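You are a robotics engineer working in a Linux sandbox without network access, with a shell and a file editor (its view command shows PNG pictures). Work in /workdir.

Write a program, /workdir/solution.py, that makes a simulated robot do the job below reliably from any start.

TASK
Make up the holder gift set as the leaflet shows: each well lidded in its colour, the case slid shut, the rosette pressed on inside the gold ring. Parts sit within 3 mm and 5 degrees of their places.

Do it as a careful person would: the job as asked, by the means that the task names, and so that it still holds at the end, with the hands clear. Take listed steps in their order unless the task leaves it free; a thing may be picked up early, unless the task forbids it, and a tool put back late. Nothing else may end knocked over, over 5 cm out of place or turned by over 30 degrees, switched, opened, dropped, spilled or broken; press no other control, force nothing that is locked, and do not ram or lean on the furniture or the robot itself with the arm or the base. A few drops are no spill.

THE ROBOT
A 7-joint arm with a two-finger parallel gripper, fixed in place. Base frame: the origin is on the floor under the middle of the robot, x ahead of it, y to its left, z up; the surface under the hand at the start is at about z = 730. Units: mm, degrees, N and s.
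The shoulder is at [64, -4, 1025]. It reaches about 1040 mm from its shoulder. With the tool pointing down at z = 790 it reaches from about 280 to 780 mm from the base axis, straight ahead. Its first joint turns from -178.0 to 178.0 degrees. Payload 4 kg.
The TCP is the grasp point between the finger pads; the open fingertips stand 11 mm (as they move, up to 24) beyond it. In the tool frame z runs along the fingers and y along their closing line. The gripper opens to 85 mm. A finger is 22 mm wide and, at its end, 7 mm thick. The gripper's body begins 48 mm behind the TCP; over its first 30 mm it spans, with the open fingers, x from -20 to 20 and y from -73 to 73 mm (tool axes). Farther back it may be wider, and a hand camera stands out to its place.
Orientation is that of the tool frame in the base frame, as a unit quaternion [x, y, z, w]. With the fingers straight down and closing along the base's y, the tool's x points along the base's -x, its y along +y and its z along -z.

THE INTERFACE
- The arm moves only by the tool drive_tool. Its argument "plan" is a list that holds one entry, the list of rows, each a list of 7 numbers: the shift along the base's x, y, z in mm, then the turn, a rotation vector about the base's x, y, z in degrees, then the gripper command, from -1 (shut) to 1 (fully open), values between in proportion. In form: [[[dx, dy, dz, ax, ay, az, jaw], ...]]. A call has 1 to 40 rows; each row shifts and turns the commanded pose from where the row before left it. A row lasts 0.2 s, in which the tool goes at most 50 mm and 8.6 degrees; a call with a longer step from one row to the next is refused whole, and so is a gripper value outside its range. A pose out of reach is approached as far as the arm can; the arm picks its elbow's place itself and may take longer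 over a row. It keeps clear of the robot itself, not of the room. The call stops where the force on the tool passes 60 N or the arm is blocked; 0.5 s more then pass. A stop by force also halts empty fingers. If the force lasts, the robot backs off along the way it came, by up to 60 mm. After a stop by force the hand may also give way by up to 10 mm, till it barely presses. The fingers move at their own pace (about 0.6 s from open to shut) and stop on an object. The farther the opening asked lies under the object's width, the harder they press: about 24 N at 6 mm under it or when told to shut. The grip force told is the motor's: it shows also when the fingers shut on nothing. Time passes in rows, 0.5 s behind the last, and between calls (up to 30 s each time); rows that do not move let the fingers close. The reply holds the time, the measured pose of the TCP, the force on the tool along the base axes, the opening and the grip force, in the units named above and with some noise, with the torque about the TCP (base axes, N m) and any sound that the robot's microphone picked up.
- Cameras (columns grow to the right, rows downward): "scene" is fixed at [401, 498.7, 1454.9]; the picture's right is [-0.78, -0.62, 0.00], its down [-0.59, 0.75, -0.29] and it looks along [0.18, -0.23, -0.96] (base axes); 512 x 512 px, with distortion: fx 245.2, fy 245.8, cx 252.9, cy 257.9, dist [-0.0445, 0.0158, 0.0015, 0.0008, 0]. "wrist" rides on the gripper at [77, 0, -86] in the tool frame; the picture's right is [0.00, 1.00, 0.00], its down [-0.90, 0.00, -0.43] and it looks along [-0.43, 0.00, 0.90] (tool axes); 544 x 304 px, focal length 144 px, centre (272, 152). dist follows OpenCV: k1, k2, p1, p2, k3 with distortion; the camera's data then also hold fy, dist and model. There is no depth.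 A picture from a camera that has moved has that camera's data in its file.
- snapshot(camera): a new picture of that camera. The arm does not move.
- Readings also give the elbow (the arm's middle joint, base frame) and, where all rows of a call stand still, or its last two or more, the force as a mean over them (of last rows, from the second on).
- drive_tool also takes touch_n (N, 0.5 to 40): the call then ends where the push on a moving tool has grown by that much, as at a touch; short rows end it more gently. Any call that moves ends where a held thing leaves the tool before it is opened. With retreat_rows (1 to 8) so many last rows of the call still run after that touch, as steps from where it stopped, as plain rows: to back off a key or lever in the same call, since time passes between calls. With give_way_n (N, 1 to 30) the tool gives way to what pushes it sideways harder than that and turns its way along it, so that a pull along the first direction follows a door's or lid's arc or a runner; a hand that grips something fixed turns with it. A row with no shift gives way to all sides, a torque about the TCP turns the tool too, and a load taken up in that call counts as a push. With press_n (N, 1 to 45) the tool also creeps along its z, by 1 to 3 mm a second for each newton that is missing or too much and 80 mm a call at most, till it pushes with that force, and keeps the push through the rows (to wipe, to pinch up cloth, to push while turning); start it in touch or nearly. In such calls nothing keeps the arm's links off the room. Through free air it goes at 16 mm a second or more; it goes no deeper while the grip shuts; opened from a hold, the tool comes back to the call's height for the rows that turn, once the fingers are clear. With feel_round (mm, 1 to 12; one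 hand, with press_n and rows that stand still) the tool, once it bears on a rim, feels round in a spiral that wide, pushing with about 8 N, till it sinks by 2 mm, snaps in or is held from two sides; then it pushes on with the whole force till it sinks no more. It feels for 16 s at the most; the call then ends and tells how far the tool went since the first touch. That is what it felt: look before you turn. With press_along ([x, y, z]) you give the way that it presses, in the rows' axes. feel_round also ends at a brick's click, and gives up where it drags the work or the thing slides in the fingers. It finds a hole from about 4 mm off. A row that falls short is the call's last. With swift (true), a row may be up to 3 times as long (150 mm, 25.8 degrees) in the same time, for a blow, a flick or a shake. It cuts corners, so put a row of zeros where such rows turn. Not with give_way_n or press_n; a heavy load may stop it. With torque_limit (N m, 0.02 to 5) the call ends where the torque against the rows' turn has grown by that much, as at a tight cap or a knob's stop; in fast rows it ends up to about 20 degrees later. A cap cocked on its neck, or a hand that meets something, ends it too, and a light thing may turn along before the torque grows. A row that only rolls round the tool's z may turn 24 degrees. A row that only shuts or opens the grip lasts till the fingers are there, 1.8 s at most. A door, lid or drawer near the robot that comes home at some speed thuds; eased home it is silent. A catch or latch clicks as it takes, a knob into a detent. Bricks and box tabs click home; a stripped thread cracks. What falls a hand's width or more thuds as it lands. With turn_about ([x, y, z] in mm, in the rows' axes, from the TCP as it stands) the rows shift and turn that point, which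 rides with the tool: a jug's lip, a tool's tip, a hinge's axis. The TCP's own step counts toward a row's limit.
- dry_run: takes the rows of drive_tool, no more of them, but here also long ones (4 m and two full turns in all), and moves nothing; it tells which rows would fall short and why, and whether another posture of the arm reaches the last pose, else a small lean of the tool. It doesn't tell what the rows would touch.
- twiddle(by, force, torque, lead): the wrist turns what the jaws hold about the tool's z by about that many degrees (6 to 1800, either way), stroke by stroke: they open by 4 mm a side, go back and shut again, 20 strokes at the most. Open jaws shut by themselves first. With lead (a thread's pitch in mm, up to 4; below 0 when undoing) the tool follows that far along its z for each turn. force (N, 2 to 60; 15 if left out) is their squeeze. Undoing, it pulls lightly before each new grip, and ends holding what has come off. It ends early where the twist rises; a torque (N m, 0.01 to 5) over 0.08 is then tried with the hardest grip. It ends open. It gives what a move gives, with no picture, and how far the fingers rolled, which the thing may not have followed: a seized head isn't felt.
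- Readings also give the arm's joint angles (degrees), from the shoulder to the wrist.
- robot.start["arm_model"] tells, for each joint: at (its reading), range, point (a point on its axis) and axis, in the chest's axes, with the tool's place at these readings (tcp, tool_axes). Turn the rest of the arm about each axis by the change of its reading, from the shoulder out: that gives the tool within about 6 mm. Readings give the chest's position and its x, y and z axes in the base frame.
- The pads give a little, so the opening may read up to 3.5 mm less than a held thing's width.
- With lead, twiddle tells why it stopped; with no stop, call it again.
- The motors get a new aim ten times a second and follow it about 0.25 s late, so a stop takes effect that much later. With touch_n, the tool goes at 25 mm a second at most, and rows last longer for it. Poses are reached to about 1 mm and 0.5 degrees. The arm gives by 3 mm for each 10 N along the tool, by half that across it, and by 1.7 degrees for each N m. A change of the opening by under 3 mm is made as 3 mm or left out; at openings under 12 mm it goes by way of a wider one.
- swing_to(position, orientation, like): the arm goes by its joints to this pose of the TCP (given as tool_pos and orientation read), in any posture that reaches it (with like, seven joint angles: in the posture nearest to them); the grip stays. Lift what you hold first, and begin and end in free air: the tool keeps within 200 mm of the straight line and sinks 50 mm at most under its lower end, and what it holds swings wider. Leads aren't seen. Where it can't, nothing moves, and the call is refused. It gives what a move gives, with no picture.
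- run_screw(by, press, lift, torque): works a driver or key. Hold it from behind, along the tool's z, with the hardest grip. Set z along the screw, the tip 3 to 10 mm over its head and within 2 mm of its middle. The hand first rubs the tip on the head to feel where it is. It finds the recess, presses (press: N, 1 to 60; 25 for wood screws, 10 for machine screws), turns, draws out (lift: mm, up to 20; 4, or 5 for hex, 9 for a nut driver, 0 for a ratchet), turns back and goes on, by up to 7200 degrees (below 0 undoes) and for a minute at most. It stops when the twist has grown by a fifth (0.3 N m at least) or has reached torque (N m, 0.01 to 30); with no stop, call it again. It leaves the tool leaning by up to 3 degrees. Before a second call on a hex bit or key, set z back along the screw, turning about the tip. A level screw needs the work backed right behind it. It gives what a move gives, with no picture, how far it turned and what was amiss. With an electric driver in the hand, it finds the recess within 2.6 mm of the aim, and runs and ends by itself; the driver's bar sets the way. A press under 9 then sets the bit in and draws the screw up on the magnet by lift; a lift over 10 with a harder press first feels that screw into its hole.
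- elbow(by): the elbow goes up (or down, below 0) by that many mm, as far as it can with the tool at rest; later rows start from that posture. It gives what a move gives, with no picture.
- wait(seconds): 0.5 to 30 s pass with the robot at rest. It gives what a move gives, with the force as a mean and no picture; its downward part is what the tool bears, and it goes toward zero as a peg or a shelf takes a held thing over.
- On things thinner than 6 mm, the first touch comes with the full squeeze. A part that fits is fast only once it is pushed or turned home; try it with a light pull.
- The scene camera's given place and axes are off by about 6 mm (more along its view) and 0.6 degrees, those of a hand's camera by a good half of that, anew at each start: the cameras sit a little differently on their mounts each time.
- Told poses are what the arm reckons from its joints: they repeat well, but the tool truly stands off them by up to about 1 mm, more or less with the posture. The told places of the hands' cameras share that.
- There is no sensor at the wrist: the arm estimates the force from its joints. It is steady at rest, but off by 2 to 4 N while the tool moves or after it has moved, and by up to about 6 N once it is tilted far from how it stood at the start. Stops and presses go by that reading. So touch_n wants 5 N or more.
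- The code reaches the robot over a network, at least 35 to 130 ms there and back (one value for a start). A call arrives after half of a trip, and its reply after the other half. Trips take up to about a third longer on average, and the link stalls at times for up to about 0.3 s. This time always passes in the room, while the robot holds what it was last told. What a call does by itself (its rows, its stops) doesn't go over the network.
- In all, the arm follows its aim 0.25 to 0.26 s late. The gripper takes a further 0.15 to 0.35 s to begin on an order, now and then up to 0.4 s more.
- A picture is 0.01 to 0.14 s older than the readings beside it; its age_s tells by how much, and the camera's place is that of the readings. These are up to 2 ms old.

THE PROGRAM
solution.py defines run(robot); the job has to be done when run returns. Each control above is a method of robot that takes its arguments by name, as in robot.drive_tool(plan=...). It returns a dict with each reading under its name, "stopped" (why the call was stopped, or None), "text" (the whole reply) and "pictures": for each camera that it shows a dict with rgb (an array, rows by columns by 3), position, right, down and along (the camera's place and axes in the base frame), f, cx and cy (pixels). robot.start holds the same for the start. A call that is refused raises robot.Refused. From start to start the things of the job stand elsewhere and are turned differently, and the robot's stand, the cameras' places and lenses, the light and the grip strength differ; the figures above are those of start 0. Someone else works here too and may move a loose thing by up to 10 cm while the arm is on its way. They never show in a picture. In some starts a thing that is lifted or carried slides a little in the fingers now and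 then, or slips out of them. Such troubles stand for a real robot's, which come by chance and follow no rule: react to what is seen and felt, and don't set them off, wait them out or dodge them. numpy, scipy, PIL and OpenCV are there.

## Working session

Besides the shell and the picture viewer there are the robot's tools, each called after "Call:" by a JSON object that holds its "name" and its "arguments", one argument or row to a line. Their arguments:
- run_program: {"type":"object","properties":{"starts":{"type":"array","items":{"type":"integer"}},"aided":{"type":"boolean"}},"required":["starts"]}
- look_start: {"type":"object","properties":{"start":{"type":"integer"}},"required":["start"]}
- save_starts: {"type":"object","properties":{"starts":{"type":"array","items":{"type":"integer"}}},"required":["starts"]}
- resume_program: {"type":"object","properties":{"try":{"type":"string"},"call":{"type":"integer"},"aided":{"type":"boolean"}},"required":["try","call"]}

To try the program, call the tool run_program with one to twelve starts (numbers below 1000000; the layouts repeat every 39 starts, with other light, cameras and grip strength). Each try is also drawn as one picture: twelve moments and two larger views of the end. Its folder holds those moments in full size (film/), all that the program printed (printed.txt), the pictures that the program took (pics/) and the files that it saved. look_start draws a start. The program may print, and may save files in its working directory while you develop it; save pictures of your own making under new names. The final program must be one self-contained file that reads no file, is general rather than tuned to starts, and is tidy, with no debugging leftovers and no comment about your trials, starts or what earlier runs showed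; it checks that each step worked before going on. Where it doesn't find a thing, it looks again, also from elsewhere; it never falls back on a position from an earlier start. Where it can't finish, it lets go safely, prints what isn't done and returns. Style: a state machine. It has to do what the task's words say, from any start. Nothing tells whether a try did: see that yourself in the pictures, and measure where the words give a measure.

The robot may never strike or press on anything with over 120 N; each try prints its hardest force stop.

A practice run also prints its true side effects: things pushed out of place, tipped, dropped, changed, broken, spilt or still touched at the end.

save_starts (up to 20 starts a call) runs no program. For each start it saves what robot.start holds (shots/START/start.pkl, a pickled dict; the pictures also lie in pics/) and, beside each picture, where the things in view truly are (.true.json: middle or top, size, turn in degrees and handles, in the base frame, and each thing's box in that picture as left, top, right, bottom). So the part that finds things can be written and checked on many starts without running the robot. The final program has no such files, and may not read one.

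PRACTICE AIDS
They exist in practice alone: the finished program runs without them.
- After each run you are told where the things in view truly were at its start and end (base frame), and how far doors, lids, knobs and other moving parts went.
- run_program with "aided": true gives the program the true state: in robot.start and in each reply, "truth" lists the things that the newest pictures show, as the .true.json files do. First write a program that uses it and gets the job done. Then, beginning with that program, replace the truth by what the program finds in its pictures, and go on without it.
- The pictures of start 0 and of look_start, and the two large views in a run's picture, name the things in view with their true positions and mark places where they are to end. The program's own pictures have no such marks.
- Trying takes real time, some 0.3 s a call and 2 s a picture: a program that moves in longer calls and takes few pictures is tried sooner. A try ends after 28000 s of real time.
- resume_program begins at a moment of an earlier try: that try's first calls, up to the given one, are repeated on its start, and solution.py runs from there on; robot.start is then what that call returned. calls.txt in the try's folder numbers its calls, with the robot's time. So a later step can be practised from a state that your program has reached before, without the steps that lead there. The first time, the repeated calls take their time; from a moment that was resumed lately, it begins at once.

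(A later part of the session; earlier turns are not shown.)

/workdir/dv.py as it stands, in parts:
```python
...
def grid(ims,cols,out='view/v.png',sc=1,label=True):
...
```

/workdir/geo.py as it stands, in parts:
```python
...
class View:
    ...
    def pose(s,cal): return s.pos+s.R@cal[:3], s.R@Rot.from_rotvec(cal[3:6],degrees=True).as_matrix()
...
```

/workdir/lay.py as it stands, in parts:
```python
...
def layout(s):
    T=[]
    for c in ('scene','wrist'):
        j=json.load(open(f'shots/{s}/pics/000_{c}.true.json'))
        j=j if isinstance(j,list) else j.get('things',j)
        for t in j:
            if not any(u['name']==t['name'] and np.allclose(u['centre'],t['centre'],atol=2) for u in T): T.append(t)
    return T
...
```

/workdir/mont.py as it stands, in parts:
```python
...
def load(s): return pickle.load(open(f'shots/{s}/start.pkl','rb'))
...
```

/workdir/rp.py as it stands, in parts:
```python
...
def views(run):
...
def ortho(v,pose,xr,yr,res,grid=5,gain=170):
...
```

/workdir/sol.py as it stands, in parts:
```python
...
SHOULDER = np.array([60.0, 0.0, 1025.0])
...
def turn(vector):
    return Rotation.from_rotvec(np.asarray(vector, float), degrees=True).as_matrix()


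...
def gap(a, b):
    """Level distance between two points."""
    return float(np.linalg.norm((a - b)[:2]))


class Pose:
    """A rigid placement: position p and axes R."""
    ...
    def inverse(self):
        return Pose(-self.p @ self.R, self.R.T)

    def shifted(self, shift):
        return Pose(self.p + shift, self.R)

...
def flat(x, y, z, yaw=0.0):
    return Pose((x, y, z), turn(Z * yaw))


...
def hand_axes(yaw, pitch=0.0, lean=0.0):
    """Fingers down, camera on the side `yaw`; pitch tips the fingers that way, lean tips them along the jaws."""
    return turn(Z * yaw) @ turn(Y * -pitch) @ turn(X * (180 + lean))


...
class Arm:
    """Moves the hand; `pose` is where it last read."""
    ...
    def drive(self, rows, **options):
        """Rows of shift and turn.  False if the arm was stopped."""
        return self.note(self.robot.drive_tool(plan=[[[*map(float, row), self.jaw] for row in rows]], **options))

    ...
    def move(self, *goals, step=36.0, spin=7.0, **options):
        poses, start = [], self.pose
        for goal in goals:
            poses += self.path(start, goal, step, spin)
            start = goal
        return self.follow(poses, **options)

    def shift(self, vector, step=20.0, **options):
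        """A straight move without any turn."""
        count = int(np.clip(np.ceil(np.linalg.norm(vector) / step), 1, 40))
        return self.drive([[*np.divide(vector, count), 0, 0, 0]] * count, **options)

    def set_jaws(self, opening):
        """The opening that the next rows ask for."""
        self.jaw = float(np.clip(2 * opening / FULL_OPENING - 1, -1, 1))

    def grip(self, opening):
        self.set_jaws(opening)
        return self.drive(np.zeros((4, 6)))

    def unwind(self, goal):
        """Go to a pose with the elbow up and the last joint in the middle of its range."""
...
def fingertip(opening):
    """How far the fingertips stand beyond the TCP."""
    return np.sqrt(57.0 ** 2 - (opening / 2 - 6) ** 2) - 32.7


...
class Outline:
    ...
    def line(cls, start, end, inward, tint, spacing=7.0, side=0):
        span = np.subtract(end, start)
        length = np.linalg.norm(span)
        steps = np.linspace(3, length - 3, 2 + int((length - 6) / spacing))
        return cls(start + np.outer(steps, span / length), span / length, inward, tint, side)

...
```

```bash
cd /workdir && cat exp4.py dev.py build.py dv.py rp.py; ls runs; ls runs/032*
```

```text
def run(robot):
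    np.set_printoptions(suppress=True,precision=1)
    a=Arm(robot); a.grip(48)
    c=np.array([335.3,498.2,730.])
    def rep(tag):
        o=[l for l in REC.log if l[0]!='snapshot'][-1][2]; r=robot.snapshot(camera='wrist'); t=[t for t in r['truth'] if 'rosette' in t['name']][0]
        if tag: print(tag,'tip',round(a.pose.p[2]-fingertip(a.opening)-730,1),o['gripper_width'],o['grasp_force'],o['wrist_force'],(o['stopped'] or '')[:20],t['centre'],t['size'],t['foot_top_z'],t['yaw'])
        return t,o
    def attempt(yaw,h,w):
        a.grip(48); a.move(Pose(c+Z*(h+fingertip(w)),hand_axes(yaw)),step=5)
        a.grip(w); rep('grip %s %s'%(yaw,w)); a.shift(Z*12,4); t,o=rep('  up')
        if t['foot_top_z'][0]>733: a.shift(Z*-(t['foot_top_z'][0]-730.5),3)
        c[:2]=t['centre'][:2]
    attempt(67.5,2.5,26)
    for w in (31,29,27): attempt(67.5,2.5,w)
    attempt(67.5,12,22)
    for w in (36,33): attempt(-22.5,2.5,w)
    a.grip(50); a.shift(Z*40); rep('')

# ---- dev wrapper
import pickle as _pk
class _Rec:
    def __init__(s, r): s.r=r; s.start=r.start; s.Refused=r.Refused; s.log=[('start',{},r.start)]
    def __getattr__(s, n):
        def f(**kw):
            out=getattr(s.r,n)(**kw); s.log.append((n,kw,out)); return out
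        return f
_run=run
def run(robot):
    global REC
    REC=_Rec(robot)
    try: _run(REC)
    finally: _pk.dump(REC.log,open('log.pkl','wb'))
import sys,glob
parts=[open(f).read() for f in sorted(glob.glob('src/*.py'))]
extra=[open(f).read() for f in sys.argv[1:]]
open('solution.py','w').write(''.join(parts+extra))
open('sol.py','w').write(''.join(parts))
import pickle,cv2,numpy as np,glob,json
def log(run): return pickle.load(open(f'runs/{run}/log.pkl','rb'))
def pics(run): return [o['pictures']['wrist'] for n,k,o in log(run) if n=='snapshot']
def grid(ims,cols,out='view/v.png',sc=1,label=True):
    ims=[cv2.resize(i,None,fx=sc,fy=sc,interpolation=cv2.INTER_CUBIC if sc>1 else cv2.INTER_AREA) for i in ims]
    h=max(i.shape[0] for i in ims);w=max(i.shape[1] for i in ims)
    ims=[np.pad(i,((0,h-i.shape[0]),(0,w-i.shape[1]),(0,0))) for i in ims]
    if label:
        for k,i in enumerate(ims): cv2.putText(i,str(label[k] if label is not True else k),(3,16),0,.55,(0,255,255),2)
    while len(ims)%cols: ims.append(ims[0]*0)
    cv2.imwrite(out,np.vstack([np.hstack(ims[i:i+cols]) for i in range(0,len(ims),cols)])[...,::-1])
from sol import *
from dv import *
import re
np.set_printoptions(suppress=True,precision=2,linewidth=160)
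def views(run):
    txt=open(f'runs/{run}/printed.txt').read()
    m=re.search(r'case \[(.*?)\] (\S+) \S+ \[(.*?)\]',txt)
    eye=Eye(); L=log(run); out=[]; op=85
    for n,k,o in L:
        if 'gripper_width' in o: op=o['gripper_width']
        if n=='snapshot':
            if eye.grey is None: eye.grey=View(o['pictures']['wrist'],eye,op).grey; eye.mount=np.array(m[3].split(),float)
            v=View(o['pictures']['wrist'],eye,op); v.truth=o.get('truth'); v.rgb=o['pictures']['wrist']['rgb']; v.opening=op; out.append(v)
    return out,Thing(CASE,flat(*map(float,m[1].split()),float(m[2])))
def draw(v,things,sc=2,crop=None,mask=False,allpts=False):
    im=np.clip(v.image*130,0,255)
    if mask: im[v.clear==0]+=(0,0,50)
    im=cv2.resize(np.clip(im,0,255).astype(np.uint8),None,fx=sc,fy=sc,interpolation=cv2.INTER_CUBIC)
    for t in things:
        P=t.pose(t.kind.outline.point); ok=v.sees(P,t.solids)|allpts
        for q in v.project(P[ok]):
            if np.abs(q).max()<3000: cv2.circle(im,tuple(((q+.5)*sc-.5).round().astype(int)),0 if sc<3 else 1,(0,255,255),-1)
    if crop is not None:
        c=((v.project(crop[0]) if len(crop[0])==3 else np.array(crop[0]))*sc).astype(int); w,h=crop[1:]
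        a=int(np.clip(c[0]-w//2,0,im.shape[1]-w));b=int(np.clip(c[1]-h//2,0,im.shape[0]-h)); im=im[b:b+h,a:a+w]
    return np.ascontiguousarray(im)
def ortho(v,pose,xr,yr,res,grid=5,gain=170):
    xs=np.arange(xr[0],xr[1],res); ys=np.arange(yr[1],yr[0],-res)
    P=pose(np.stack([*np.meshgrid(xs,ys),np.zeros((len(ys),len(xs)))],-1))
    im=(255*np.clip(v.sample(v.project(P))*gain/255,0,1)**.7).astype(np.uint8)
    if grid:
        for x in np.arange(np.ceil(xr[0]/grid)*grid,xr[1],grid):
            for y in np.arange(np.ceil(yr[0]/grid)*grid,yr[1],grid):
                cv2.circle(im,(int(round((x-xr[0])/res)),int(round((yr[1]-y)/res))),1,(0,0,255) if (x%10 or y%10) else (0,255,255),-1)
    return im
002_start1
004_start0
005_start0
005_start1
005_start2
005_start7
006_start13
007_start11
007_start17
007_start18
007_start29
007_start33
007_start35
007_start36
007_start4
008_start13
009_start13
010_start13
011_start13
012_start13
013_start13
014_start13
015_start13
016_start13
017_start13
018_start13
019_start13
020_start13
021_start13
022_start13
023_start13
024_start13
025_start13
026_start13
027_start13
028_start13
029_start13
030_start13
031_start0
031_start26
031_start4
032_start13
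calls.txt
film
film.png
log.pkl
pics
printed.txt
solution.py
```

```bash
cd /workdir && python3 -c "
import json,glob
f=sorted(glob.glob('shots/13/**/*.true.json',recursive=True)); print(f)
for x in f:
    d=json.load(open(x))
    L=d if isinstance(d,list) else d.get('things',d)
    for t in L:
        if 'ros' in str(t.get('name','')) or 'ribbon' in str(t.get('name','')) or 'tray' in str(t.get('name','')): print(x[-25:],t)
    print([t['name'] for t in L])
"; cat runs/032_start13/printed.txt; cat runs/031_start0/printed.txt | tail -20
```

```text
['shots/13/pics/000_scene.true.json', 'shots/13/pics/000_wrist.true.json']
/pics/000_scene.true.json {'name': 'stick-on rosette', 'centre': [335.0, 498.0, 740.0], 'size': [44.0, 44.0, 21.0], 'yaw': -45.0, 'tilt': 0, 'foot_top_z': [730.0, 751.0], 'box': [240, 264, 253, 276]}
/pics/000_scene.true.json {'name': 'narrow ribbon reel', 'centre': [59.0, 595.0, 763.0], 'size': [58.0, 58.0, 26.0], 'yaw': 130.0, 'tilt': 90, 'foot_top_z': [734.0, 792.0], 'box': [319, 244, 332, 261]}
['waxed holder block', 'waxed holder block', 'waxed holder block', 'knobbed lid', 'knobbed lid', 'knobbed lid', 'knobbed lid', 'knobbed lid', 'knobbed lid', 'sliding fretwork lid', 'stick-on rosette', 'wooden collar', 'presentation case', 'narrow ribbon reel']
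/pics/000_wrist.true.json {'name': 'stick-on rosette', 'centre': [335.0, 498.0, 740.0], 'size': [44.0, 44.0, 21.0], 'yaw': -45.0, 'tilt': 0, 'foot_top_z': [730.0, 751.0], 'box': [302, 134, 318, 149]}
/pics/000_wrist.true.json {'name': 'narrow ribbon reel', 'centre': [59.0, 595.0, 763.0], 'size': [58.0, 58.0, 26.0], 'yaw': 130.0, 'tilt': 90, 'foot_top_z': [734.0, 792.0], 'box': [359, 0, 394, 39]}
['waxed holder block', 'waxed holder block', 'waxed holder block', 'knobbed lid', 'knobbed lid', 'knobbed lid', 'knobbed lid', 'knobbed lid', 'knobbed lid', 'sliding fretwork lid', 'stick-on rosette', 'wooden collar', 'presentation case', 'narrow ribbon reel']
grip 67.5 26 tip 4.0 29.2 6.8 [0.9, -0.7, 1.4]  [335.0, 498.0, 740.0] [44.0, 44.0, 21.0] [730.0, 751.0] -45.0
  up tip 14.5 28.5 4.9 [-0.2, 0.3, -1.2]  [335.0, 498.0, 750.0] [44.0, 44.0, 21.0] [739.0, 760.0] -45.0
grip 67.5 31 tip 2.7 31.5 1.3 [2.1, -2.4, 3.1]  [335.0, 498.0, 740.0] [44.0, 44.0, 21.0] [730.0, 751.0] -45.0
  up tip 14.2 31.2 0.1 [1.5, -1.4, -2.1]  [335.0, 498.0, 740.0] [44.0, 44.0, 21.0] [730.0, 751.0] -45.0
grip 67.5 29 tip 3.3 30.5 2.0 [1.0, -0.8, 1.1]  [335.0, 498.0, 740.0] [44.0, 44.0, 21.0] [730.0, 751.0] -45.0
  up tip 14.7 30.0 1.5 [0.5, -0.1, -0.5]  [335.0, 499.0, 752.0] [44.0, 44.0, 21.0] [741.0, 762.0] -45.0
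grip 67.5 27 tip 2.7 30.0 6.8 [0.5, -0.6, 1.7]  [335.0, 499.0, 740.0] [44.0, 44.0, 21.0] [730.0, 751.0] -45.0
  up tip 14.8 30.0 6.7 [-0.4, -0.6, -1.6]  [335.0, 498.0, 753.0] [44.0, 44.0, 21.0] [742.0, 763.0] -45.0
grip 67.5 22 tip 12.4 24.0 3.0 [-1.5, -2.2, -0.1]  [334.0, 499.0, 740.0] [44.0, 44.0, 21.0] [730.0, 751.0] -45.0
  up tip 24.4 23.2 3.2 [-1.6, -0.8, 0.8]  [334.0, 499.0, 751.0] [44.0, 44.0, 21.0] [741.0, 762.0] -45.0
grip -22.5 36 tip 2.5 36.8 1.6 [-0.5, -1.8, 1.0]  [335.0, 499.0, 740.0] [44.0, 44.0, 21.0] [730.0, 751.0] -45.0
  up tip 14.4 36.0 0.1 [0.0, -1.2, -0.4]  [335.0, 499.0, 740.0] [44.0, 44.0, 21.0] [730.0, 751.0] -45.0
grip -22.5 33 tip 3.0 35.5 5.6 [-0.2, -3.1, 3.7]  [335.0, 499.0, 740.0] [44.0, 44.0, 21.0] [730.0, 751.0] -45.0
  up tip 14.7 32.8 0.0 [-0.7, -2.4, -0.3] stopped in row 3: th [335.0, 499.0, 740.0] [44.0, 44.0, 21.0] [730.0, 751.0] -45.0
grip tip 2.9 36.5 3.9 [-2.9, 1.4, 1.3]  [212.0, 541.0, 740.0] [730.0, 751.0] 119.0 0
up tip 11.0 33.9 0.0 [-0.6, 0.2, -1.3] stopped in row 4: the held thi [215.0, 540.0, 740.0] [730.0, 751.0] 119.0 0
grip tip 3.5 34.8 5.8 [2.5, -0.3, 2.1]  [215.0, 541.0, 740.0] [730.0, 751.0] 119.0 0
up tip 11.0 32.8 0.0 [-0.7, 0.0, -0.7] stopped in row 3: the held thi [212.0, 541.0, 740.0] [730.0, 751.0] 119.0 0
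```

View /workdir/runs/032_start13/film.png

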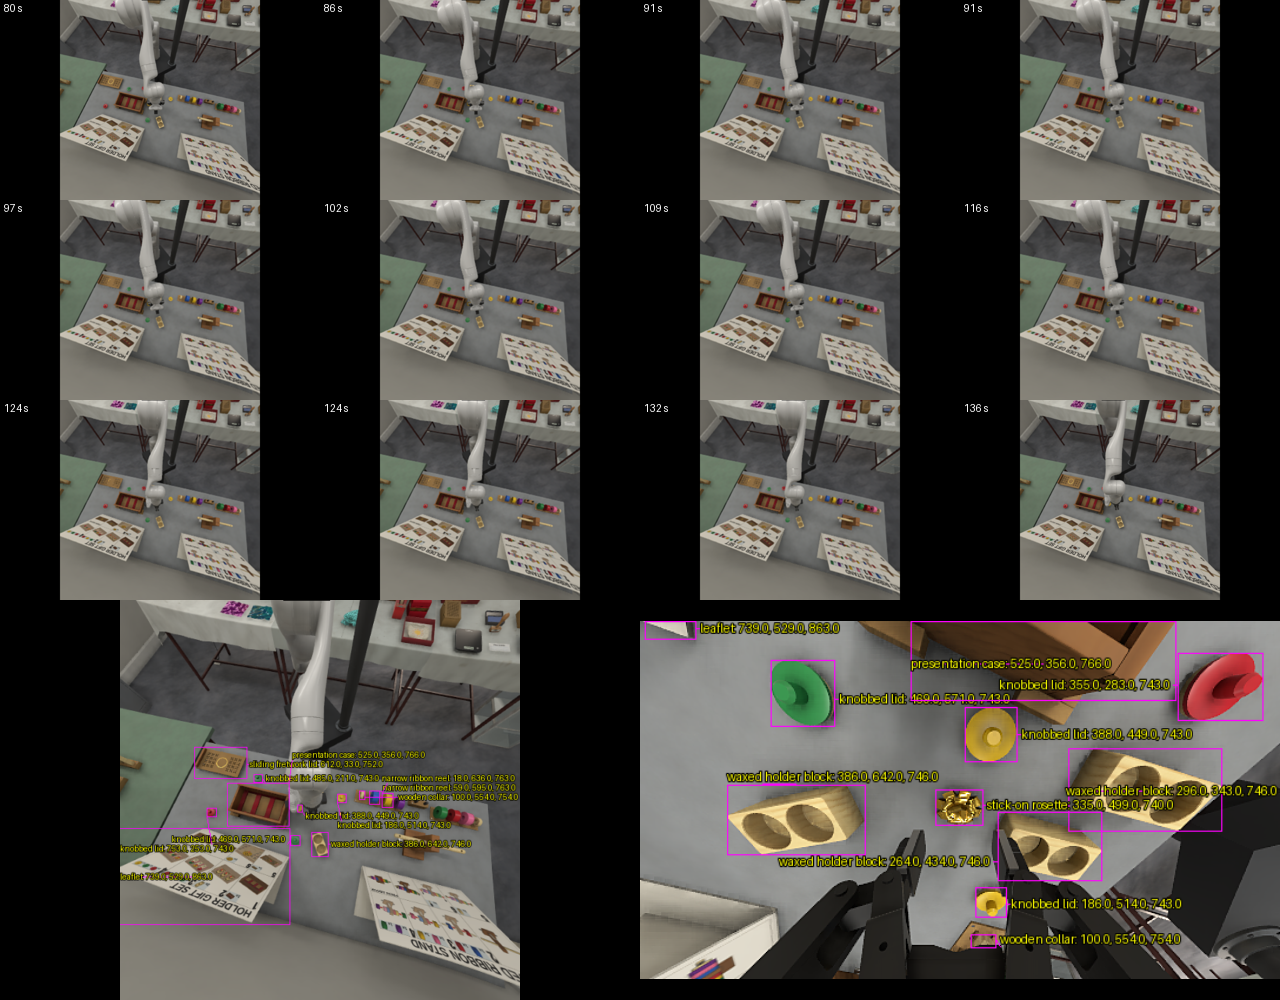

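```bash
cd /workdir && cat lay.py
python3 - <<'E'
from lay import *
import numpy as np
for s in range(39):
    try: L=layout(s)
    except Exception as e: print(s,e); continue
    if s==0: print(type(L), L if not isinstance(L,list) else L[:2])
    break
E
```

```text
from sol import *
import json
def layout(s):
    T=[]
    for c in ('scene','wrist'):
        j=json.load(open(f'shots/{s}/pics/000_{c}.true.json'))
        j=j if isinstance(j,list) else j.get('things',j)
        for t in j:
            if not any(u['name']==t['name'] and np.allclose(u['centre'],t['centre'],atol=2) for u in T): T.append(t)
    return T
if __name__=='__main__':
  import matplotlib
<class 'list'> [{'name': 'waxed holder block', 'centre': [269.0, 385.0, 746.0], 'size': [92.0, 45.0, 33.0], 'yaw': 146.0, 'tilt': 0, 'foot_top_z': [730.0, 763.0], 'box': [300, 313, 329, 351]}, {'name': 'waxed holder block', 'centre': [337.0, 441.0, 746.0], 'size': [92.0, 45.0, 33.0], 'yaw': -63.0, 'tilt': 0, 'foot_top_z': [730.0, 763.0], 'box': [272, 314, 293, 351]}]
```

```bash
cd /workdir && cat > t9.py <<'E'
from lay import *
for s in range(39):
    L=layout(s)
    c=[t for t in L if 'case' in t['name']]
    r=[t for t in L if 'rosette' in t['name']]
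    if not c or not r: print(s,'missing',len(c),len(r)); continue
    F=flat(*c[0]['centre'][:2],730,-45); I=F.inverse()
    p=I(r[0]['centre']); sh=I(SHOULDER)
    others=[I(t['centre']) for t in L if t['name'] in('waxed holder block','knobbed lid')]
    blk=[o for o in others if abs(o[0]-p[0])<75 and o[1]<p[1]+40]
    print(s,'ros',p[:2].round(),'yaw',r[0]['yaw'],'shoulder',sh[:2].round(),'d',round(gap(p,sh)),'inway',len(blk))
E
python3 t9.py
```

```text
0 ros [-353. -141.] yaw 119.0 shoulder [ -78. -631.] d 562 inway 0
1 missing 0 1
2 ros [-301.   66.] yaw 131.0 shoulder [ -78. -530.] d 636 inway 0
3 ros [-313.    7.] yaw -43.0 shoulder [ -78. -680.] d 726 inway 1
4 missing 0 1
5 missing 0 1
6 ros [-175. -249.] yaw -124.0 shoulder [ -78. -680.] d 442 inway 0
7 ros [-236.  154.] yaw 142.0 shoulder [-177. -581.] d 737 inway 2
8 missing 0 1
9 ros [-291.  -28.] yaw 135.0 shoulder [ -78. -631.] d 639 inway 1
10 ros [-185. -117.] yaw -146.0 shoulder [-128. -581.] d 467 inway 1
11 ros [-277.  -24.] yaw 100.0 shoulder [-227. -581.] d 559 inway 2
12 missing 0 1
13 ros [-235.  -34.] yaw -45.0 shoulder [ -77. -581.] d 569 inway 2
14 missing 0 1
15 missing 0 1
16 ros [-161. -132.] yaw 130.0 shoulder [-128. -581.] d 450 inway 1
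17 missing 0 1
18 ros [-389.  -20.] yaw -25.0 shoulder [-177. -630.] d 646 inway 0
19 ros [-211.  156.] yaw 22.0 shoulder [-177. -581.] d 738 inway 2
20 ros [-293.   69.] yaw -62.0 shoulder [ -78. -530.] d 637 inway 2
21 ros [-270.  -31.] yaw 14.0 shoulder [-177. -531.] d 508 inway 3
22 ros [-346. -163.] yaw 164.0 shoulder [ -78. -631.] d 540 inway 0
23 ros [-277.   44.] yaw 33.0 shoulder [ -78. -631.] d 703 inway 1
24 missing 0 1
25 ros [-141. -255.] yaw 37.0 shoulder [-128. -581.] d 326 inway 0
26 ros [-184.  -35.] yaw -26.0 shoulder [-128. -581.] d 548 inway 1
27 missing 0 1
28 ros [-386.   37.] yaw -126.0 shoulder [-177. -531.] d 605 inway 1
29 missing 0 1
30 missing 0 1
31 missing 0 1
32 ros [-267.  -49.] yaw -26.0 shoulder [ -78. -631.] d 612 inway 1
33 ros [-187.   68.] yaw -111.0 shoulder [-228. -530.] d 600 inway 1
34 missing 0 1
35 missing 0 1
36 missing 0 1
37 missing 0 1
38 ros [-247.   15.] yaw 175.0 shoulder [-177. -531.] d 550 inway 0
```

```bash
cd /workdir && python3 - <<'E'
from rp import *
V,case=views('009_start13') if False else views('008_start13')
ims=[]
for v in V[5:8]:
    im=ortho(v,case.pose,(-560,560),(-420,200),1.75,grid=0)
    for y in (-270,): cv2.line(im,(0,int((200-y)/1.75)),(12,int((200-y)/1.75)),(255,0,0),1)
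    ims.append(im)
ims.append(V[6].rgb)
grid(ims,2)
E
```

```text
(no output)
```

View /workdir/view/v.png

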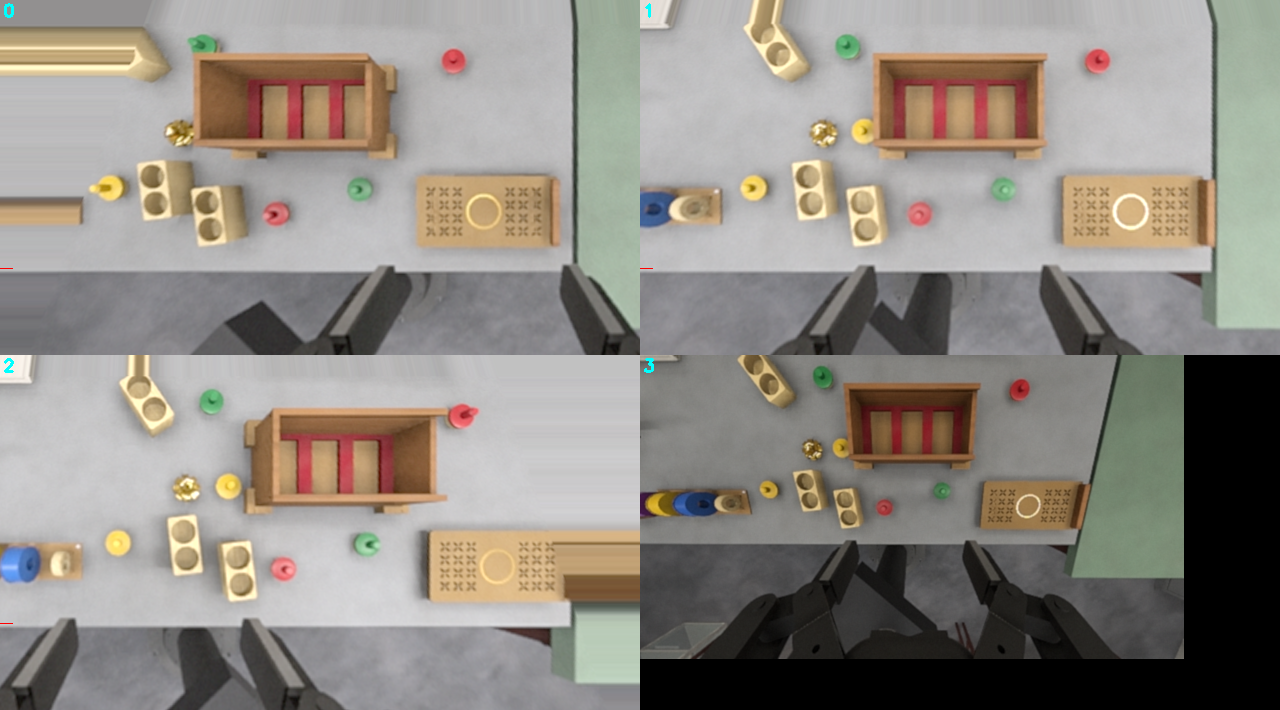

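```bash
cd /workdir && cat > exp5.py <<'E'

def run(robot):
    np.set_printoptions(suppress=True,precision=1)
    a=Arm(robot)
    def truth(name):
        r=robot.snapshot(camera='wrist'); ts=[t for t in r['truth'] if name in t['name']]
        return ts[0] if ts else None
    def rep(tag):
        o=[l for l in REC.log if l[0]!='snapshot'][-1][2]; t=truth('rosette')
        print(tag,'tcp',F.inverse()(a.pose.p),o['gripper_width'],o['grasp_force'],o['wrist_force'],(o['stopped'] or '')[:30],t and (F.inverse()(t['centre']),t['foot_top_z'],t['yaw'],t['tilt']))
        return F.inverse()(t['centre'])
    a.unwind(Pose(SHOULDER+turn(Z*50)@(470,0,0),hand_axes(45,15)))
    F=flat(*truth('case')['centre'][:2],730,-45)
    c=rep('start'); c[2]=0
    a.set_jaws(56)
    H=lambda p,lean=0: F@Pose(p,hand_axes(0,0,lean))
    a.move(H(c+Z*110)); c=rep('above'); c[2]=0
    a.move(H(c+Z*45)); a.move(H(c+Z*(3+fingertip(56))),step=5); rep('down')
    E=-275
    goal=E+12-(28-19)
    while F.inverse()(a.pose.p)[1]>goal+1.5:
        d=min(F.inverse()(a.pose.p)[1]-goal,50)
        a.shift(F.R@(0,-d,0),6); c=rep('push')
    c[2]=0
    a.move(H(c+Z*(3+fingertip(56))),step=5); a.shift(Z*40,10); c=rep('up'); c[2]=0
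    lean,s,w=18,4,37.2
    R=hand_axes(0,0,lean)
    tcp=c-Y*19.75+R@(0,-w/2,s-fingertip(w))
    a.set_jaws(50)
    a.move(H(tcp-R[:,2]*35,lean)); rep('lean')
    a.move(H(tcp,lean),step=5); rep('around')
    a.grip(40); rep('40')
    a.grip(34.5); rep('34.5')
    a.shift(Z*15,4); rep('lift')
    robot.wait(seconds=5); rep('wait')
    a.shift(F.R@(0,60,0),15); rep('carry')
E
python3 build.py exp5.py dev.py
```

```text
(no output)
```

Call:
{"name": "run_program", "arguments": {
  "starts": [0],
  "aided": true
}}

```text
start 0: the program ran to its end; ended at 43 s after 31 calls; force stops 0; side effects: set rosette is still touched; picture: runs/033_start0/film.png
truly, at the start (base frame, mm): waxed holder block middle [269.0, 385.0, 746.0], turned 146.0 degrees; waxed holder block middle [337.0, 441.0, 746.0], turned -63.0 degrees; waxed holder block middle [385.0, 333.0, 746.0], turned 45.0 degrees; knobbed lid middle [370.0, 225.0, 743.0], turned -47.0 degrees; knobbed lid middle [425.0, 268.0, 743.0], turned -69.0 degrees; knobbed lid middle [493.0, 178.0, 743.0], turned -51.0 degrees; knobbed lid middle [346.0, 550.0, 743.0], turned 76.0 degrees; knobbed lid middle [490.0, 302.0, 743.0], turned 153.0 degrees; knobbed lid middle [532.0, 249.0, 743.0], turned -58.0 degrees; sliding fretwork lid middle [681.0, 110.0, 747.0], turned -176.0 degrees; stick-on rosette middle [212.0, 541.0, 740.0], turned 119.0 degrees; presentation case middle [561.0, 391.0, 766.0], turned -45.0 degrees
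truly, at the end (base frame, mm): waxed holder block middle [269.0, 385.0, 746.0], turned 146.0 degrees; waxed holder block middle [337.0, 441.0, 746.0], turned -63.0 degrees; waxed holder block middle [385.0, 333.0, 746.0], turned 45.0 degrees; knobbed lid middle [370.0, 225.0, 743.0], turned -47.0 degrees; knobbed lid middle [425.0, 268.0, 743.0], turned -69.0 degrees; knobbed lid middle [493.0, 178.0, 743.0], turned -51.0 degrees; knobbed lid middle [346.0, 550.0, 743.0], turned 76.0 degrees; knobbed lid middle [490.0, 302.0, 743.0], turned 153.0 degrees; knobbed lid middle [532.0, 249.0, 743.0], turned -58.0 degrees; sliding fretwork lid middle [681.0, 110.0, 747.0], turned -176.0 degrees; stick-on rosette middle [169.0, 499.0, 755.0], turned 112.0 degrees; wooden collar middle [136.0, 590.0, 754.0], turned -49.0 degrees; narrow ribbon reel middle [95.0, 631.0, 763.0], turned 130.0 degrees; narrow ribbon reel middle [54.0, 672.0, 763.0], turned 130.0 degrees; narrow ribbon reel middle [13.0, 713.0, 763.0], turned 130.0 degrees; presentation case middle [561.0, 391.0, 766.0], turned -45.0 degrees
start tcp [-118.3 -163.1  294.9] 85.3 0.1 [-0.2, -0.2, 0.2]  (array([-352.8, -140.7,   10. ]), [730.0, 751.0], 119.0, 0)
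above tcp [-355.1 -139.9  109.8] 56.0 0.1 [-0.5, 0.7, -0.1]  (array([-352.8, -140.7,   10. ]), [730.0, 751.0], 119.0, 0)
down tcp [-352.8 -140.1   22.6] 56.0 0.0 [-0.8, -0.9, 0.5]  (array([-352.8, -140.7,   10. ]), [730.0, 751.0], 119.0, 0)
push tcp [-352.9 -190.    23. ] 56.0 0.0 [-1.0, 1.0, 0.4]  (array([-353.6, -181. ,   10. ]), [730.0, 751.0], 112.0, 0)
push tcp [-353.1 -239.6   22.4] 56.0 0.0 [-0.2, 0.9, 1.3]  (array([-353.6, -230.5,   10. ]), [730.0, 751.0], 112.0, 0)
push tcp [-353.  -271.2   23.2] 56.8 1.1 [1.7, 2.8, 0.1]  (array([-352.8, -260.9,   10. ]), [730.0, 751.0], 112.0, 0)
up tcp [-352.8 -262.    62.8] 56.0 0.1 [0.0, 0.8, -0.8]  (array([-352.8, -260.9,   10. ]), [730.0, 751.0], 112.0, 0)
lean tcp [-353.3 -279.2   56.9] 49.9 0.1 [-0.3, 0.6, -0.4]  (array([-352.8, -260.9,   10. ]), [730.0, 751.0], 112.0, 0)
around tcp [-351.6 -269.3   23.1] 49.9 0.0 [-0.9, 0.4, -0.6]  (array([-352.8, -260.9,   10. ]), [730.0, 751.0], 112.0, 0)
40 tcp [-351.5 -269.5   23.1] 40.0 0.0 [-1.0, 0.4, -0.5]  (array([-352.8, -260.9,   10. ]), [730.0, 751.0], 112.0, 0)
34.5 tcp [-351.5 -269.1   24. ] 35.7 3.3 [-1.9, -0.3, -0.6]  (array([-353.6, -261.6,   10. ]), [730.0, 751.0], 112.0, 0)
lift tcp [-352.2 -268.9   39.2] 35.7 3.8 [-0.5, -0.7, -0.2]  (array([-354.3, -260.9,   26. ]), [745.0, 766.0], 112.0, 0)
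wait tcp [-352.2 -268.9   39.2] 35.7 3.6 [-0.4, -0.6, -0.2]  (array([-354.3, -260.9,   25. ]), [745.0, 766.0], 112.0, 0)
carry tcp [-351.4 -209.2   38.9] 35.7 3.5 [-1.4, 0.7, -1.1]  (array([-353.6, -200.8,   25. ]), [745.0, 766.0], 112.0, 0)
```

```bash
cd /workdir
tail -4 runs/033_start0/calls.txt | cut -c1-200
cat > exp6.py <<'E'

def run(robot):
    np.set_printoptions(suppress=True,precision=1)
    a=Arm(robot); a.set_jaws(34.5)
    def truth(name):
        r=robot.snapshot(camera='wrist'); ts=[t for t in r['truth'] if name in t['name']]
        return ts[0] if ts else None
    F=flat(*(flat(681,110,746,-176)((-4.6,0,0))),-45)
    def rep(tag):
        o=[l for l in REC.log if l[0]!='snapshot'][-1][2]; t=truth('rosette')
        print(tag,'tcp',F.inverse()(a.pose.p),o['gripper_width'],o['grasp_force'],o['wrist_force'],(o['stopped'] or '')[:30],o.get('sound',''),t and (F.inverse()(t['centre']),t['foot_top_z'],t['yaw'],t['tilt']))
        return F.inverse()(t['centre']) if t else None
    H=lambda p,lean=0: F@Pose(p,hand_axes(0,0,lean))
    c=rep('start')
    hold=flat(*F(c-Z*10),-45).inverse()@a.pose
    a.shift(Z*90,20)
    goal=F@Pose(Z*2.7,turn(X*-8))
    a.move(goal.shifted(Z*100)@hold); rep('over')
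    a.move(goal.shifted(Z*8)@hold,step=20); rep('near')
    a.shift(Z*-12,1,touch_n=5); rep('touch')
    a.grip(48); rep('open')
    a.shift(Z*45,10); c=rep('up')
    def shove(tag):
        c=rep(tag); c[2]=0
        a.set_jaws(56); a.move(H(c+Z*60)); a.move(H(c+Z*(3+fingertip(56))),step=8)
        a.shift(F.R@(0,-12,0),1,touch_n=5); rep('  shoved')
        a.shift(F.R@(0,4,0),2); a.shift(Z*45,15)
    shove('unpressed')
    for n in (5,):
        c=rep('c'); c[2]=0
        a.set_jaws(0); a.move(H(c+Z*60)); a.move(H(c+Z*(21+24+4)),step=8)
        a.shift(Z*-12,0.5,touch_n=n); rep('press %s'%n)
        print([l for l in REC.log if l[0]!='snapshot'][-1][2]['text'])
        o=robot.wait(seconds=2); rep('held')
        a.shift(Z*20,10)
        shove('pressed')
E
python3 build.py exp6.py dev.py
```

```text
28 41.5 s wait
29 41.6 s snapshot
30 43.0 s drive_tool
31 43.1 s snapshot
```

Call:
{"name": "resume_program", "arguments": {
  "try": "033_start0",
  "call": 30,
  "aided": true
}}

```text
start 0: the program ran to its end; ended at 88 s after 34 calls; force stops 0; side effects: none; picture: runs/034_start0/film.png
truly, at the start (base frame, mm): waxed holder block middle [269.0, 385.0, 746.0], turned 146.0 degrees; waxed holder block middle [337.0, 441.0, 746.0], turned -63.0 degrees; waxed holder block middle [385.0, 333.0, 746.0], turned 45.0 degrees; knobbed lid middle [370.0, 225.0, 743.0], turned -47.0 degrees; knobbed lid middle [425.0, 268.0, 743.0], turned -69.0 degrees; knobbed lid middle [493.0, 178.0, 743.0], turned -51.0 degrees; knobbed lid middle [346.0, 550.0, 743.0], turned 76.0 degrees; knobbed lid middle [490.0, 302.0, 743.0], turned 153.0 degrees; knobbed lid middle [532.0, 249.0, 743.0], turned -58.0 degrees; sliding fretwork lid middle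 [681.0, 110.0, 747.0], turned -176.0 degrees; stick-on rosette middle [212.0, 541.0, 740.0], turned 119.0 degrees; presentation case middle [561.0, 391.0, 766.0], turned -45.0 degrees
truly, at the end (base frame, mm): waxed holder block middle [269.0, 385.0, 746.0], turned 146.0 degrees; waxed holder block middle [337.0, 441.0, 746.0], turned -63.0 degrees; waxed holder block middle [385.0, 333.0, 746.0], turned 45.0 degrees; knobbed lid middle [370.0, 225.0, 743.0], turned -47.0 degrees; knobbed lid middle [425.0, 268.0, 743.0], turned -69.0 degrees; knobbed lid middle [493.0, 178.0, 743.0], turned -51.0 degrees; knobbed lid middle [346.0, 550.0, 743.0], turned 76.0 degrees; knobbed lid middle [490.0, 302.0, 743.0], turned 153.0 degrees; knobbed lid middle [532.0, 249.0, 743.0], turned -58.0 degrees; sliding fretwork lid middle [681.0, 110.0, 747.0], turned -176.0 degrees; stick-on rosette middle [687.0, 110.0, 751.0], turned 113.0 degrees; presentation case middle [561.0, 391.0, 766.0], turned -45.0 degrees; leaflet middle [832.0, 474.0, 863.0], turned -30.0 degrees
start tcp [-638.   -98.8   22.6] 35.7 3.1 [-1.4, 0.7, -1.1]   (array([-640.1,  -90.4,    9. ]), [745.0, 766.0], 112.0, 0)
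over tcp [  2.6  -5.2 127.5] 35.7 3.3 [-1.5, -0.1, -0.2]   (array([  1.2,   0.8, 113. ]), [845.0, 873.0], 112.0, 8)
near tcp [ 1.9 -4.7 35.2] 35.7 3.4 [-0.7, -0.5, -0.3]   (array([ 0.5,  1.5, 21. ]), [752.0, 781.0], 113.0, 8)
touch tcp [ 2.3 -4.1 23.4] 35.7 3.4 [-1.2, -0.3, 1.0]   (array([0.5, 1.5, 9. ]), [741.0, 769.0], 113.0, 8)
open tcp [ 2.4 -4.4 23.6] 48.4 0.0 [-1.4, -0.5, -0.2]   (array([1.2, 0.8, 5. ]), [739.0, 763.0], 113.0, 4)
up tcp [ 1.9 -4.1 68.4] 48.4 0.2 [-0.9, 1.2, -1.2]   (array([1.2, 0.8, 5. ]), [739.0, 763.0], 113.0, 4)
unpressed tcp [ 1.9 -4.1 68.4] 48.4 0.2 [-0.9, 1.2, -1.2]   (array([1.2, 0.8, 5. ]), [739.0, 763.0], 113.0, 4)
  shoved tcp [  0.9 -10.7  22.8] 56.3 0.0 [-0.3, 1.4, 0.0]   (array([1.2, 0.8, 5. ]), [739.0, 763.0], 113.0, 4)
c tcp [ 1.5 -7.1 67.4] 56.3 0.0 [-1.0, 0.9, 0.5]   (array([1.2, 0.8, 5. ]), [739.0, 763.0], 113.0, 4)
press 5 tcp [ 1.4  0.9 40.1] 0.0 14.3 [-1.9, 0.0, 1.8] stopped in row 24: the force o  (array([1.2, 0.8, 5. ]), [739.0, 764.0], 113.0, 4)
t: 75.5
tool_pos: [687.2, 110.0, 786.1]
orientation: [0.924, -0.383, -0.003, 0.001]
wrist_force: [-1.9, 0.0, 1.8]
moment: [-0.05, -0.3, 0.03]
gripper_width: 0.0
grasp_force: 14.3
joint angles: [7.5, 59.1, -5.3, 58.7, 4.9, 62.6, -57.5]
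elbow: [418.0, 41.9, 1240.8]
joints allow a turn about the tool's z of: [140.0, -260.0]
chest position: [0.1, -0.1, 1024.8]
chest axes: [[1.0, 0.0, 0.0], [0.0, 1.0, 0.0], [0.0, 0.0, 1.0]]
stopped in row 24: the force on the tool changed by as much as was asked; the commanded pose now lies on the row's line, as far along as the tool got
held tcp [ 1.4  0.9 40.1] 0.0 17.7 [-2.1, -0.2, 1.6]   (array([1.2, 0.8, 5. ]), [739.0, 764.0], 113.0, 4)
pressed tcp [ 0.9  0.8 60.3] 0.0 17.5 [-1.9, -0.4, 0.1]   (array([1.2, 0.8, 5. ]), [739.0, 763.0], 113.0, 4)
  shoved tcp [  1.3 -10.8  23.4] 56.3 0.0 [-0.4, 0.0, 0.7]   (array([1.2, 0.8, 5. ]), [739.0, 763.0], 113.0, 4)
```

```bash
cd /workdir && cat runs/034_start0/calls.txt | sed -n 1,60p | tr '\n' ';' | cut -c1-1500
cat > exp6.py <<'E'

def run(robot):
    np.set_printoptions(suppress=True,precision=1)
    a=Arm(robot); a.set_jaws(48)
    def truth(name):
        r=robot.snapshot(camera='wrist'); ts=[t for t in r['truth'] if name in t['name']]
        return ts[0] if ts else None
    F=flat(*(flat(681,110,741,-176)((-4.6,0,0))),-45)
    def rep(tag):
        o=[l for l in REC.log if l[0]!='snapshot'][-1][2]; t=truth('rosette')
        if tag: print(tag,'tcp',F.inverse()(a.pose.p),o['gripper_width'],o['grasp_force'],o['wrist_force'],(o['stopped'] or '')[:20],[k for k in o['text'].split('\n') if 'sound' in k or 'hear' in k],t and (F.inverse()(t['centre']),t['foot_top_z'],t['yaw'],t['tilt']))
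        return F.inverse()(t['centre']) if t else None
    H=lambda p,lean=0: F@Pose(p,hand_axes(0,0,lean))
    def shove(s):
        c=rep(''); c[2]=0
        a.set_jaws(56); a.move(H(c+Z*60)); a.move(H(c+Z*(5+fingertip(56))),step=8)
        a.shift(F.R@(0,-14*s,0),1,touch_n=5); rep('  shoved')
        a.shift(F.R@(0,5*s,0),2); a.shift(Z*45,15)
        return rep('')-c
    s=1
    shove(s)
    for n in (3,5,7,10,15):
        s=-s
        c=rep(''); c[2]=0
        a.set_jaws(0); a.move(H(c+Z*60)); a.move(H(c+Z*(21+24+2)),step=8); rep('free')
        a.drive(np.zeros((15,6)),press_n=n); rep('press %s'%n)
        a.shift(Z*20,10)
        d=shove(s)
        if abs(d[1])<1.5: break
E
python3 build.py exp6.py dev.py
```

```text
1 8.0 s swing_to;2 8.1 s snapshot;3 8.3 s snapshot;4 12.3 s drive_tool;5 12.4 s snapshot;6 13.4 s drive_tool;7 15.4 s drive_tool;8 15.5 s snapshot;9 17.9 s drive_tool;10 18.0 s snapshot;11 20.4 s drive_tool;12 20.5 s snapshot;13 22.4 s drive_tool;14 22.5 s snapshot;15 24.1 s drive_tool;16 25.5 s drive_tool;17 25.6 s snapshot;18 27.6 s drive_tool;19 27.7 s snapshot;20 30.1 s drive_tool;21 30.3 s snapshot;22 31.9 s drive_tool;23 32.0 s snapshot;24 34.3 s drive_tool;25 34.4 s snapshot;26 35.8 s drive_tool;27 35.9 s snapshot;28 41.5 s wait;29 41.6 s snapshot;30 43.0 s drive_tool;31 43.1 s snapshot;32 44.8 s drive_tool;33 49.5 s drive_tool;34 49.6 s snapshot;35 51.6 s drive_tool;36 51.7 s snapshot;37 54.7 s drive_tool;38 54.8 s snapshot;39 56.6 s drive_tool;40 56.7 s snapshot;41 58.3 s drive_tool;42 58.4 s snapshot;43 58.5 s snapshot;44 60.1 s drive_tool;45 62.1 s drive_tool;46 65.1 s drive_tool;47 65.2 s snapshot;48 66.2 s drive_tool;49 67.4 s drive_tool;50 67.5 s snapshot;51 68.8 s drive_tool;52 69.8 s drive_tool;53 75.5 s drive_tool;54 75.6 s snapshot;55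 78.2 s wait;56 78.3 s snapshot;57 79.3 s drive_tool;58 79.5 s snapshot;59 80.8 s drive_tool;60 82.8 s drive_tool;
```

Call:
{"name": "resume_program", "arguments": {
  "try": "034_start0",
  "call": 41,
  "aided": true
}}

```text
start 0: the program ran to its end; ended at 152 s after 83 calls; force stops 0; side effects: none; picture: runs/035_start0/film.png
truly, at the start (base frame, mm): waxed holder block middle [269.0, 385.0, 746.0], turned 146.0 degrees; waxed holder block middle [337.0, 441.0, 746.0], turned -63.0 degrees; waxed holder block middle [385.0, 333.0, 746.0], turned 45.0 degrees; knobbed lid middle [370.0, 225.0, 743.0], turned -47.0 degrees; knobbed lid middle [425.0, 268.0, 743.0], turned -69.0 degrees; knobbed lid middle [493.0, 178.0, 743.0], turned -51.0 degrees; knobbed lid middle [346.0, 550.0, 743.0], turned 76.0 degrees; knobbed lid middle [490.0, 302.0, 743.0], turned 153.0 degrees; knobbed lid middle [532.0, 249.0, 743.0], turned -58.0 degrees; sliding fretwork lid middle [681.0, 110.0, 747.0], turned -176.0 degrees; stick-on rosette middle [212.0, 541.0, 740.0], turned 119.0 degrees; presentation case middle [561.0, 391.0, 766.0], turned -45.0 degrees
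truly, at the end (base frame, mm): waxed holder block middle [269.0, 385.0, 746.0], turned 146.0 degrees; waxed holder block middle [337.0, 441.0, 746.0], turned -63.0 degrees; waxed holder block middle [385.0, 333.0, 746.0], turned 45.0 degrees; knobbed lid middle [370.0, 225.0, 743.0], turned -47.0 degrees; knobbed lid middle [425.0, 268.0, 743.0], turned -69.0 degrees; knobbed lid middle [493.0, 178.0, 743.0], turned -51.0 degrees; knobbed lid middle [346.0, 550.0, 743.0], turned 76.0 degrees; knobbed lid middle [490.0, 302.0, 743.0], turned 153.0 degrees; knobbed lid middle [532.0, 249.0, 743.0], turned -58.0 degrees; sliding fretwork lid middle [682.0, 111.0, 747.0], turned -176.0 degrees; stick-on rosette middle [686.0, 109.0, 751.0], turned 112.0 degrees; presentation case middle [561.0, 391.0, 766.0], turned -45.0 degrees; leaflet middle [832.0, 474.0, 863.0], turned -30.0 degrees
  shoved tcp [  1.4 -14.6  24.9] 56.0 0.0 [0.9, 1.7, 0.6]  [] (array([ 0.5, -4.2, 11. ]), [739.0, 764.0], 112.0, 4)
free tcp [ 0.4 -4.5 47. ] 0.0 19.4 [-1.2, 0.0, 2.2]  [] (array([ 0.5, -4.2, 11. ]), [739.0, 764.0], 112.0, 4)
press 3 tcp [ 0.7 -4.  45.5] 0.0 13.6 [-0.6, 0.2, 2.2]  [] (array([ 0.5, -4.2, 10. ]), [739.0, 764.0], 112.0, 4)
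  shoved tcp [-0.1 10.2 24.9] 56.3 0.9 [-1.4, -1.7, 0.8]  [] (array([ 0.5, -1.4, 10. ]), [739.0, 764.0], 112.0, 4)
free tcp [ 0.2 -1.3 47.1] 0.0 17.8 [-1.0, -0.6, 0.5]  [] (array([ 0.5, -1.4, 10. ]), [739.0, 764.0], 112.0, 4)
press 5 tcp [ 0.7 -0.6 45.3] 0.0 13.5 [-1.2, 0.2, 3.8]  [] (array([ 1.2, -0.6, 10. ]), [739.0, 763.0], 112.0, 4)
  shoved tcp [  0.9 -14.6  24.9] 56.0 0.1 [0.2, 0.8, -0.6]  [] (array([ 0.5, -4.2, 11. ]), [739.0, 764.0], 112.0, 4)
free tcp [ 0.2 -3.9 47.1] 0.0 17.5 [0.0, 0.5, 0.7]  [] (array([ 0.5, -4.2, 11. ]), [739.0, 764.0], 112.0, 4)
press 7 tcp [ 1.1 -3.  44.9] 0.0 13.8 [-1.5, -0.2, 6.8]  [] (array([ 1.2, -3.5, 10. ]), [739.0, 763.0], 112.0, 4)
  shoved tcp [ 1.2 10.2 25.2] 56.8 0.2 [-1.1, -0.8, -0.6]  [] (array([ 0.5, -1.4, 10. ]), [739.0, 764.0], 112.0, 4)
free tcp [ 0.7 -0.7 47.2] 0.0 17.6 [-1.0, 0.2, 0.2]  [] (array([ 0.5, -1.4, 11. ]), [739.0, 764.0], 112.0, 4)
press 10 tcp [ 0.9 -0.3 45. ] 0.0 14.0 [-2.2, -1.3, 10.1]  [] (array([ 1.2, -0.6, 10. ]), [739.0, 763.0], 112.0, 3)
  shoved tcp [  1.1 -14.8  25.9] 56.8 0.2 [-0.5, 0.6, 0.8]  [] (array([ 0.5, -2.8, 10. ]), [739.0, 764.0], 112.0, 4)
free tcp [ 0.2 -3.6 46.5] 0.0 13.6 [-0.9, -0.2, -0.9]  [] (array([ 0.5, -2.8, 11. ]), [739.0, 764.0], 112.0, 4)
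press 15 tcp [ 1.9 -1.1 44.7] 0.0 14.8 [-3.8, -1.1, 14.8]  [] (array([ 1.2, -2.1, 10. ]), [739.0, 763.0], 112.0, 3)
  shoved tcp [ 0.4 10.2 24.9] 56.0 0.1 [-1.4, -0.9, -0.5]  [] (array([ 1.2, -0.6, 10. ]), [739.0, 764.0], 112.0, 4)
```

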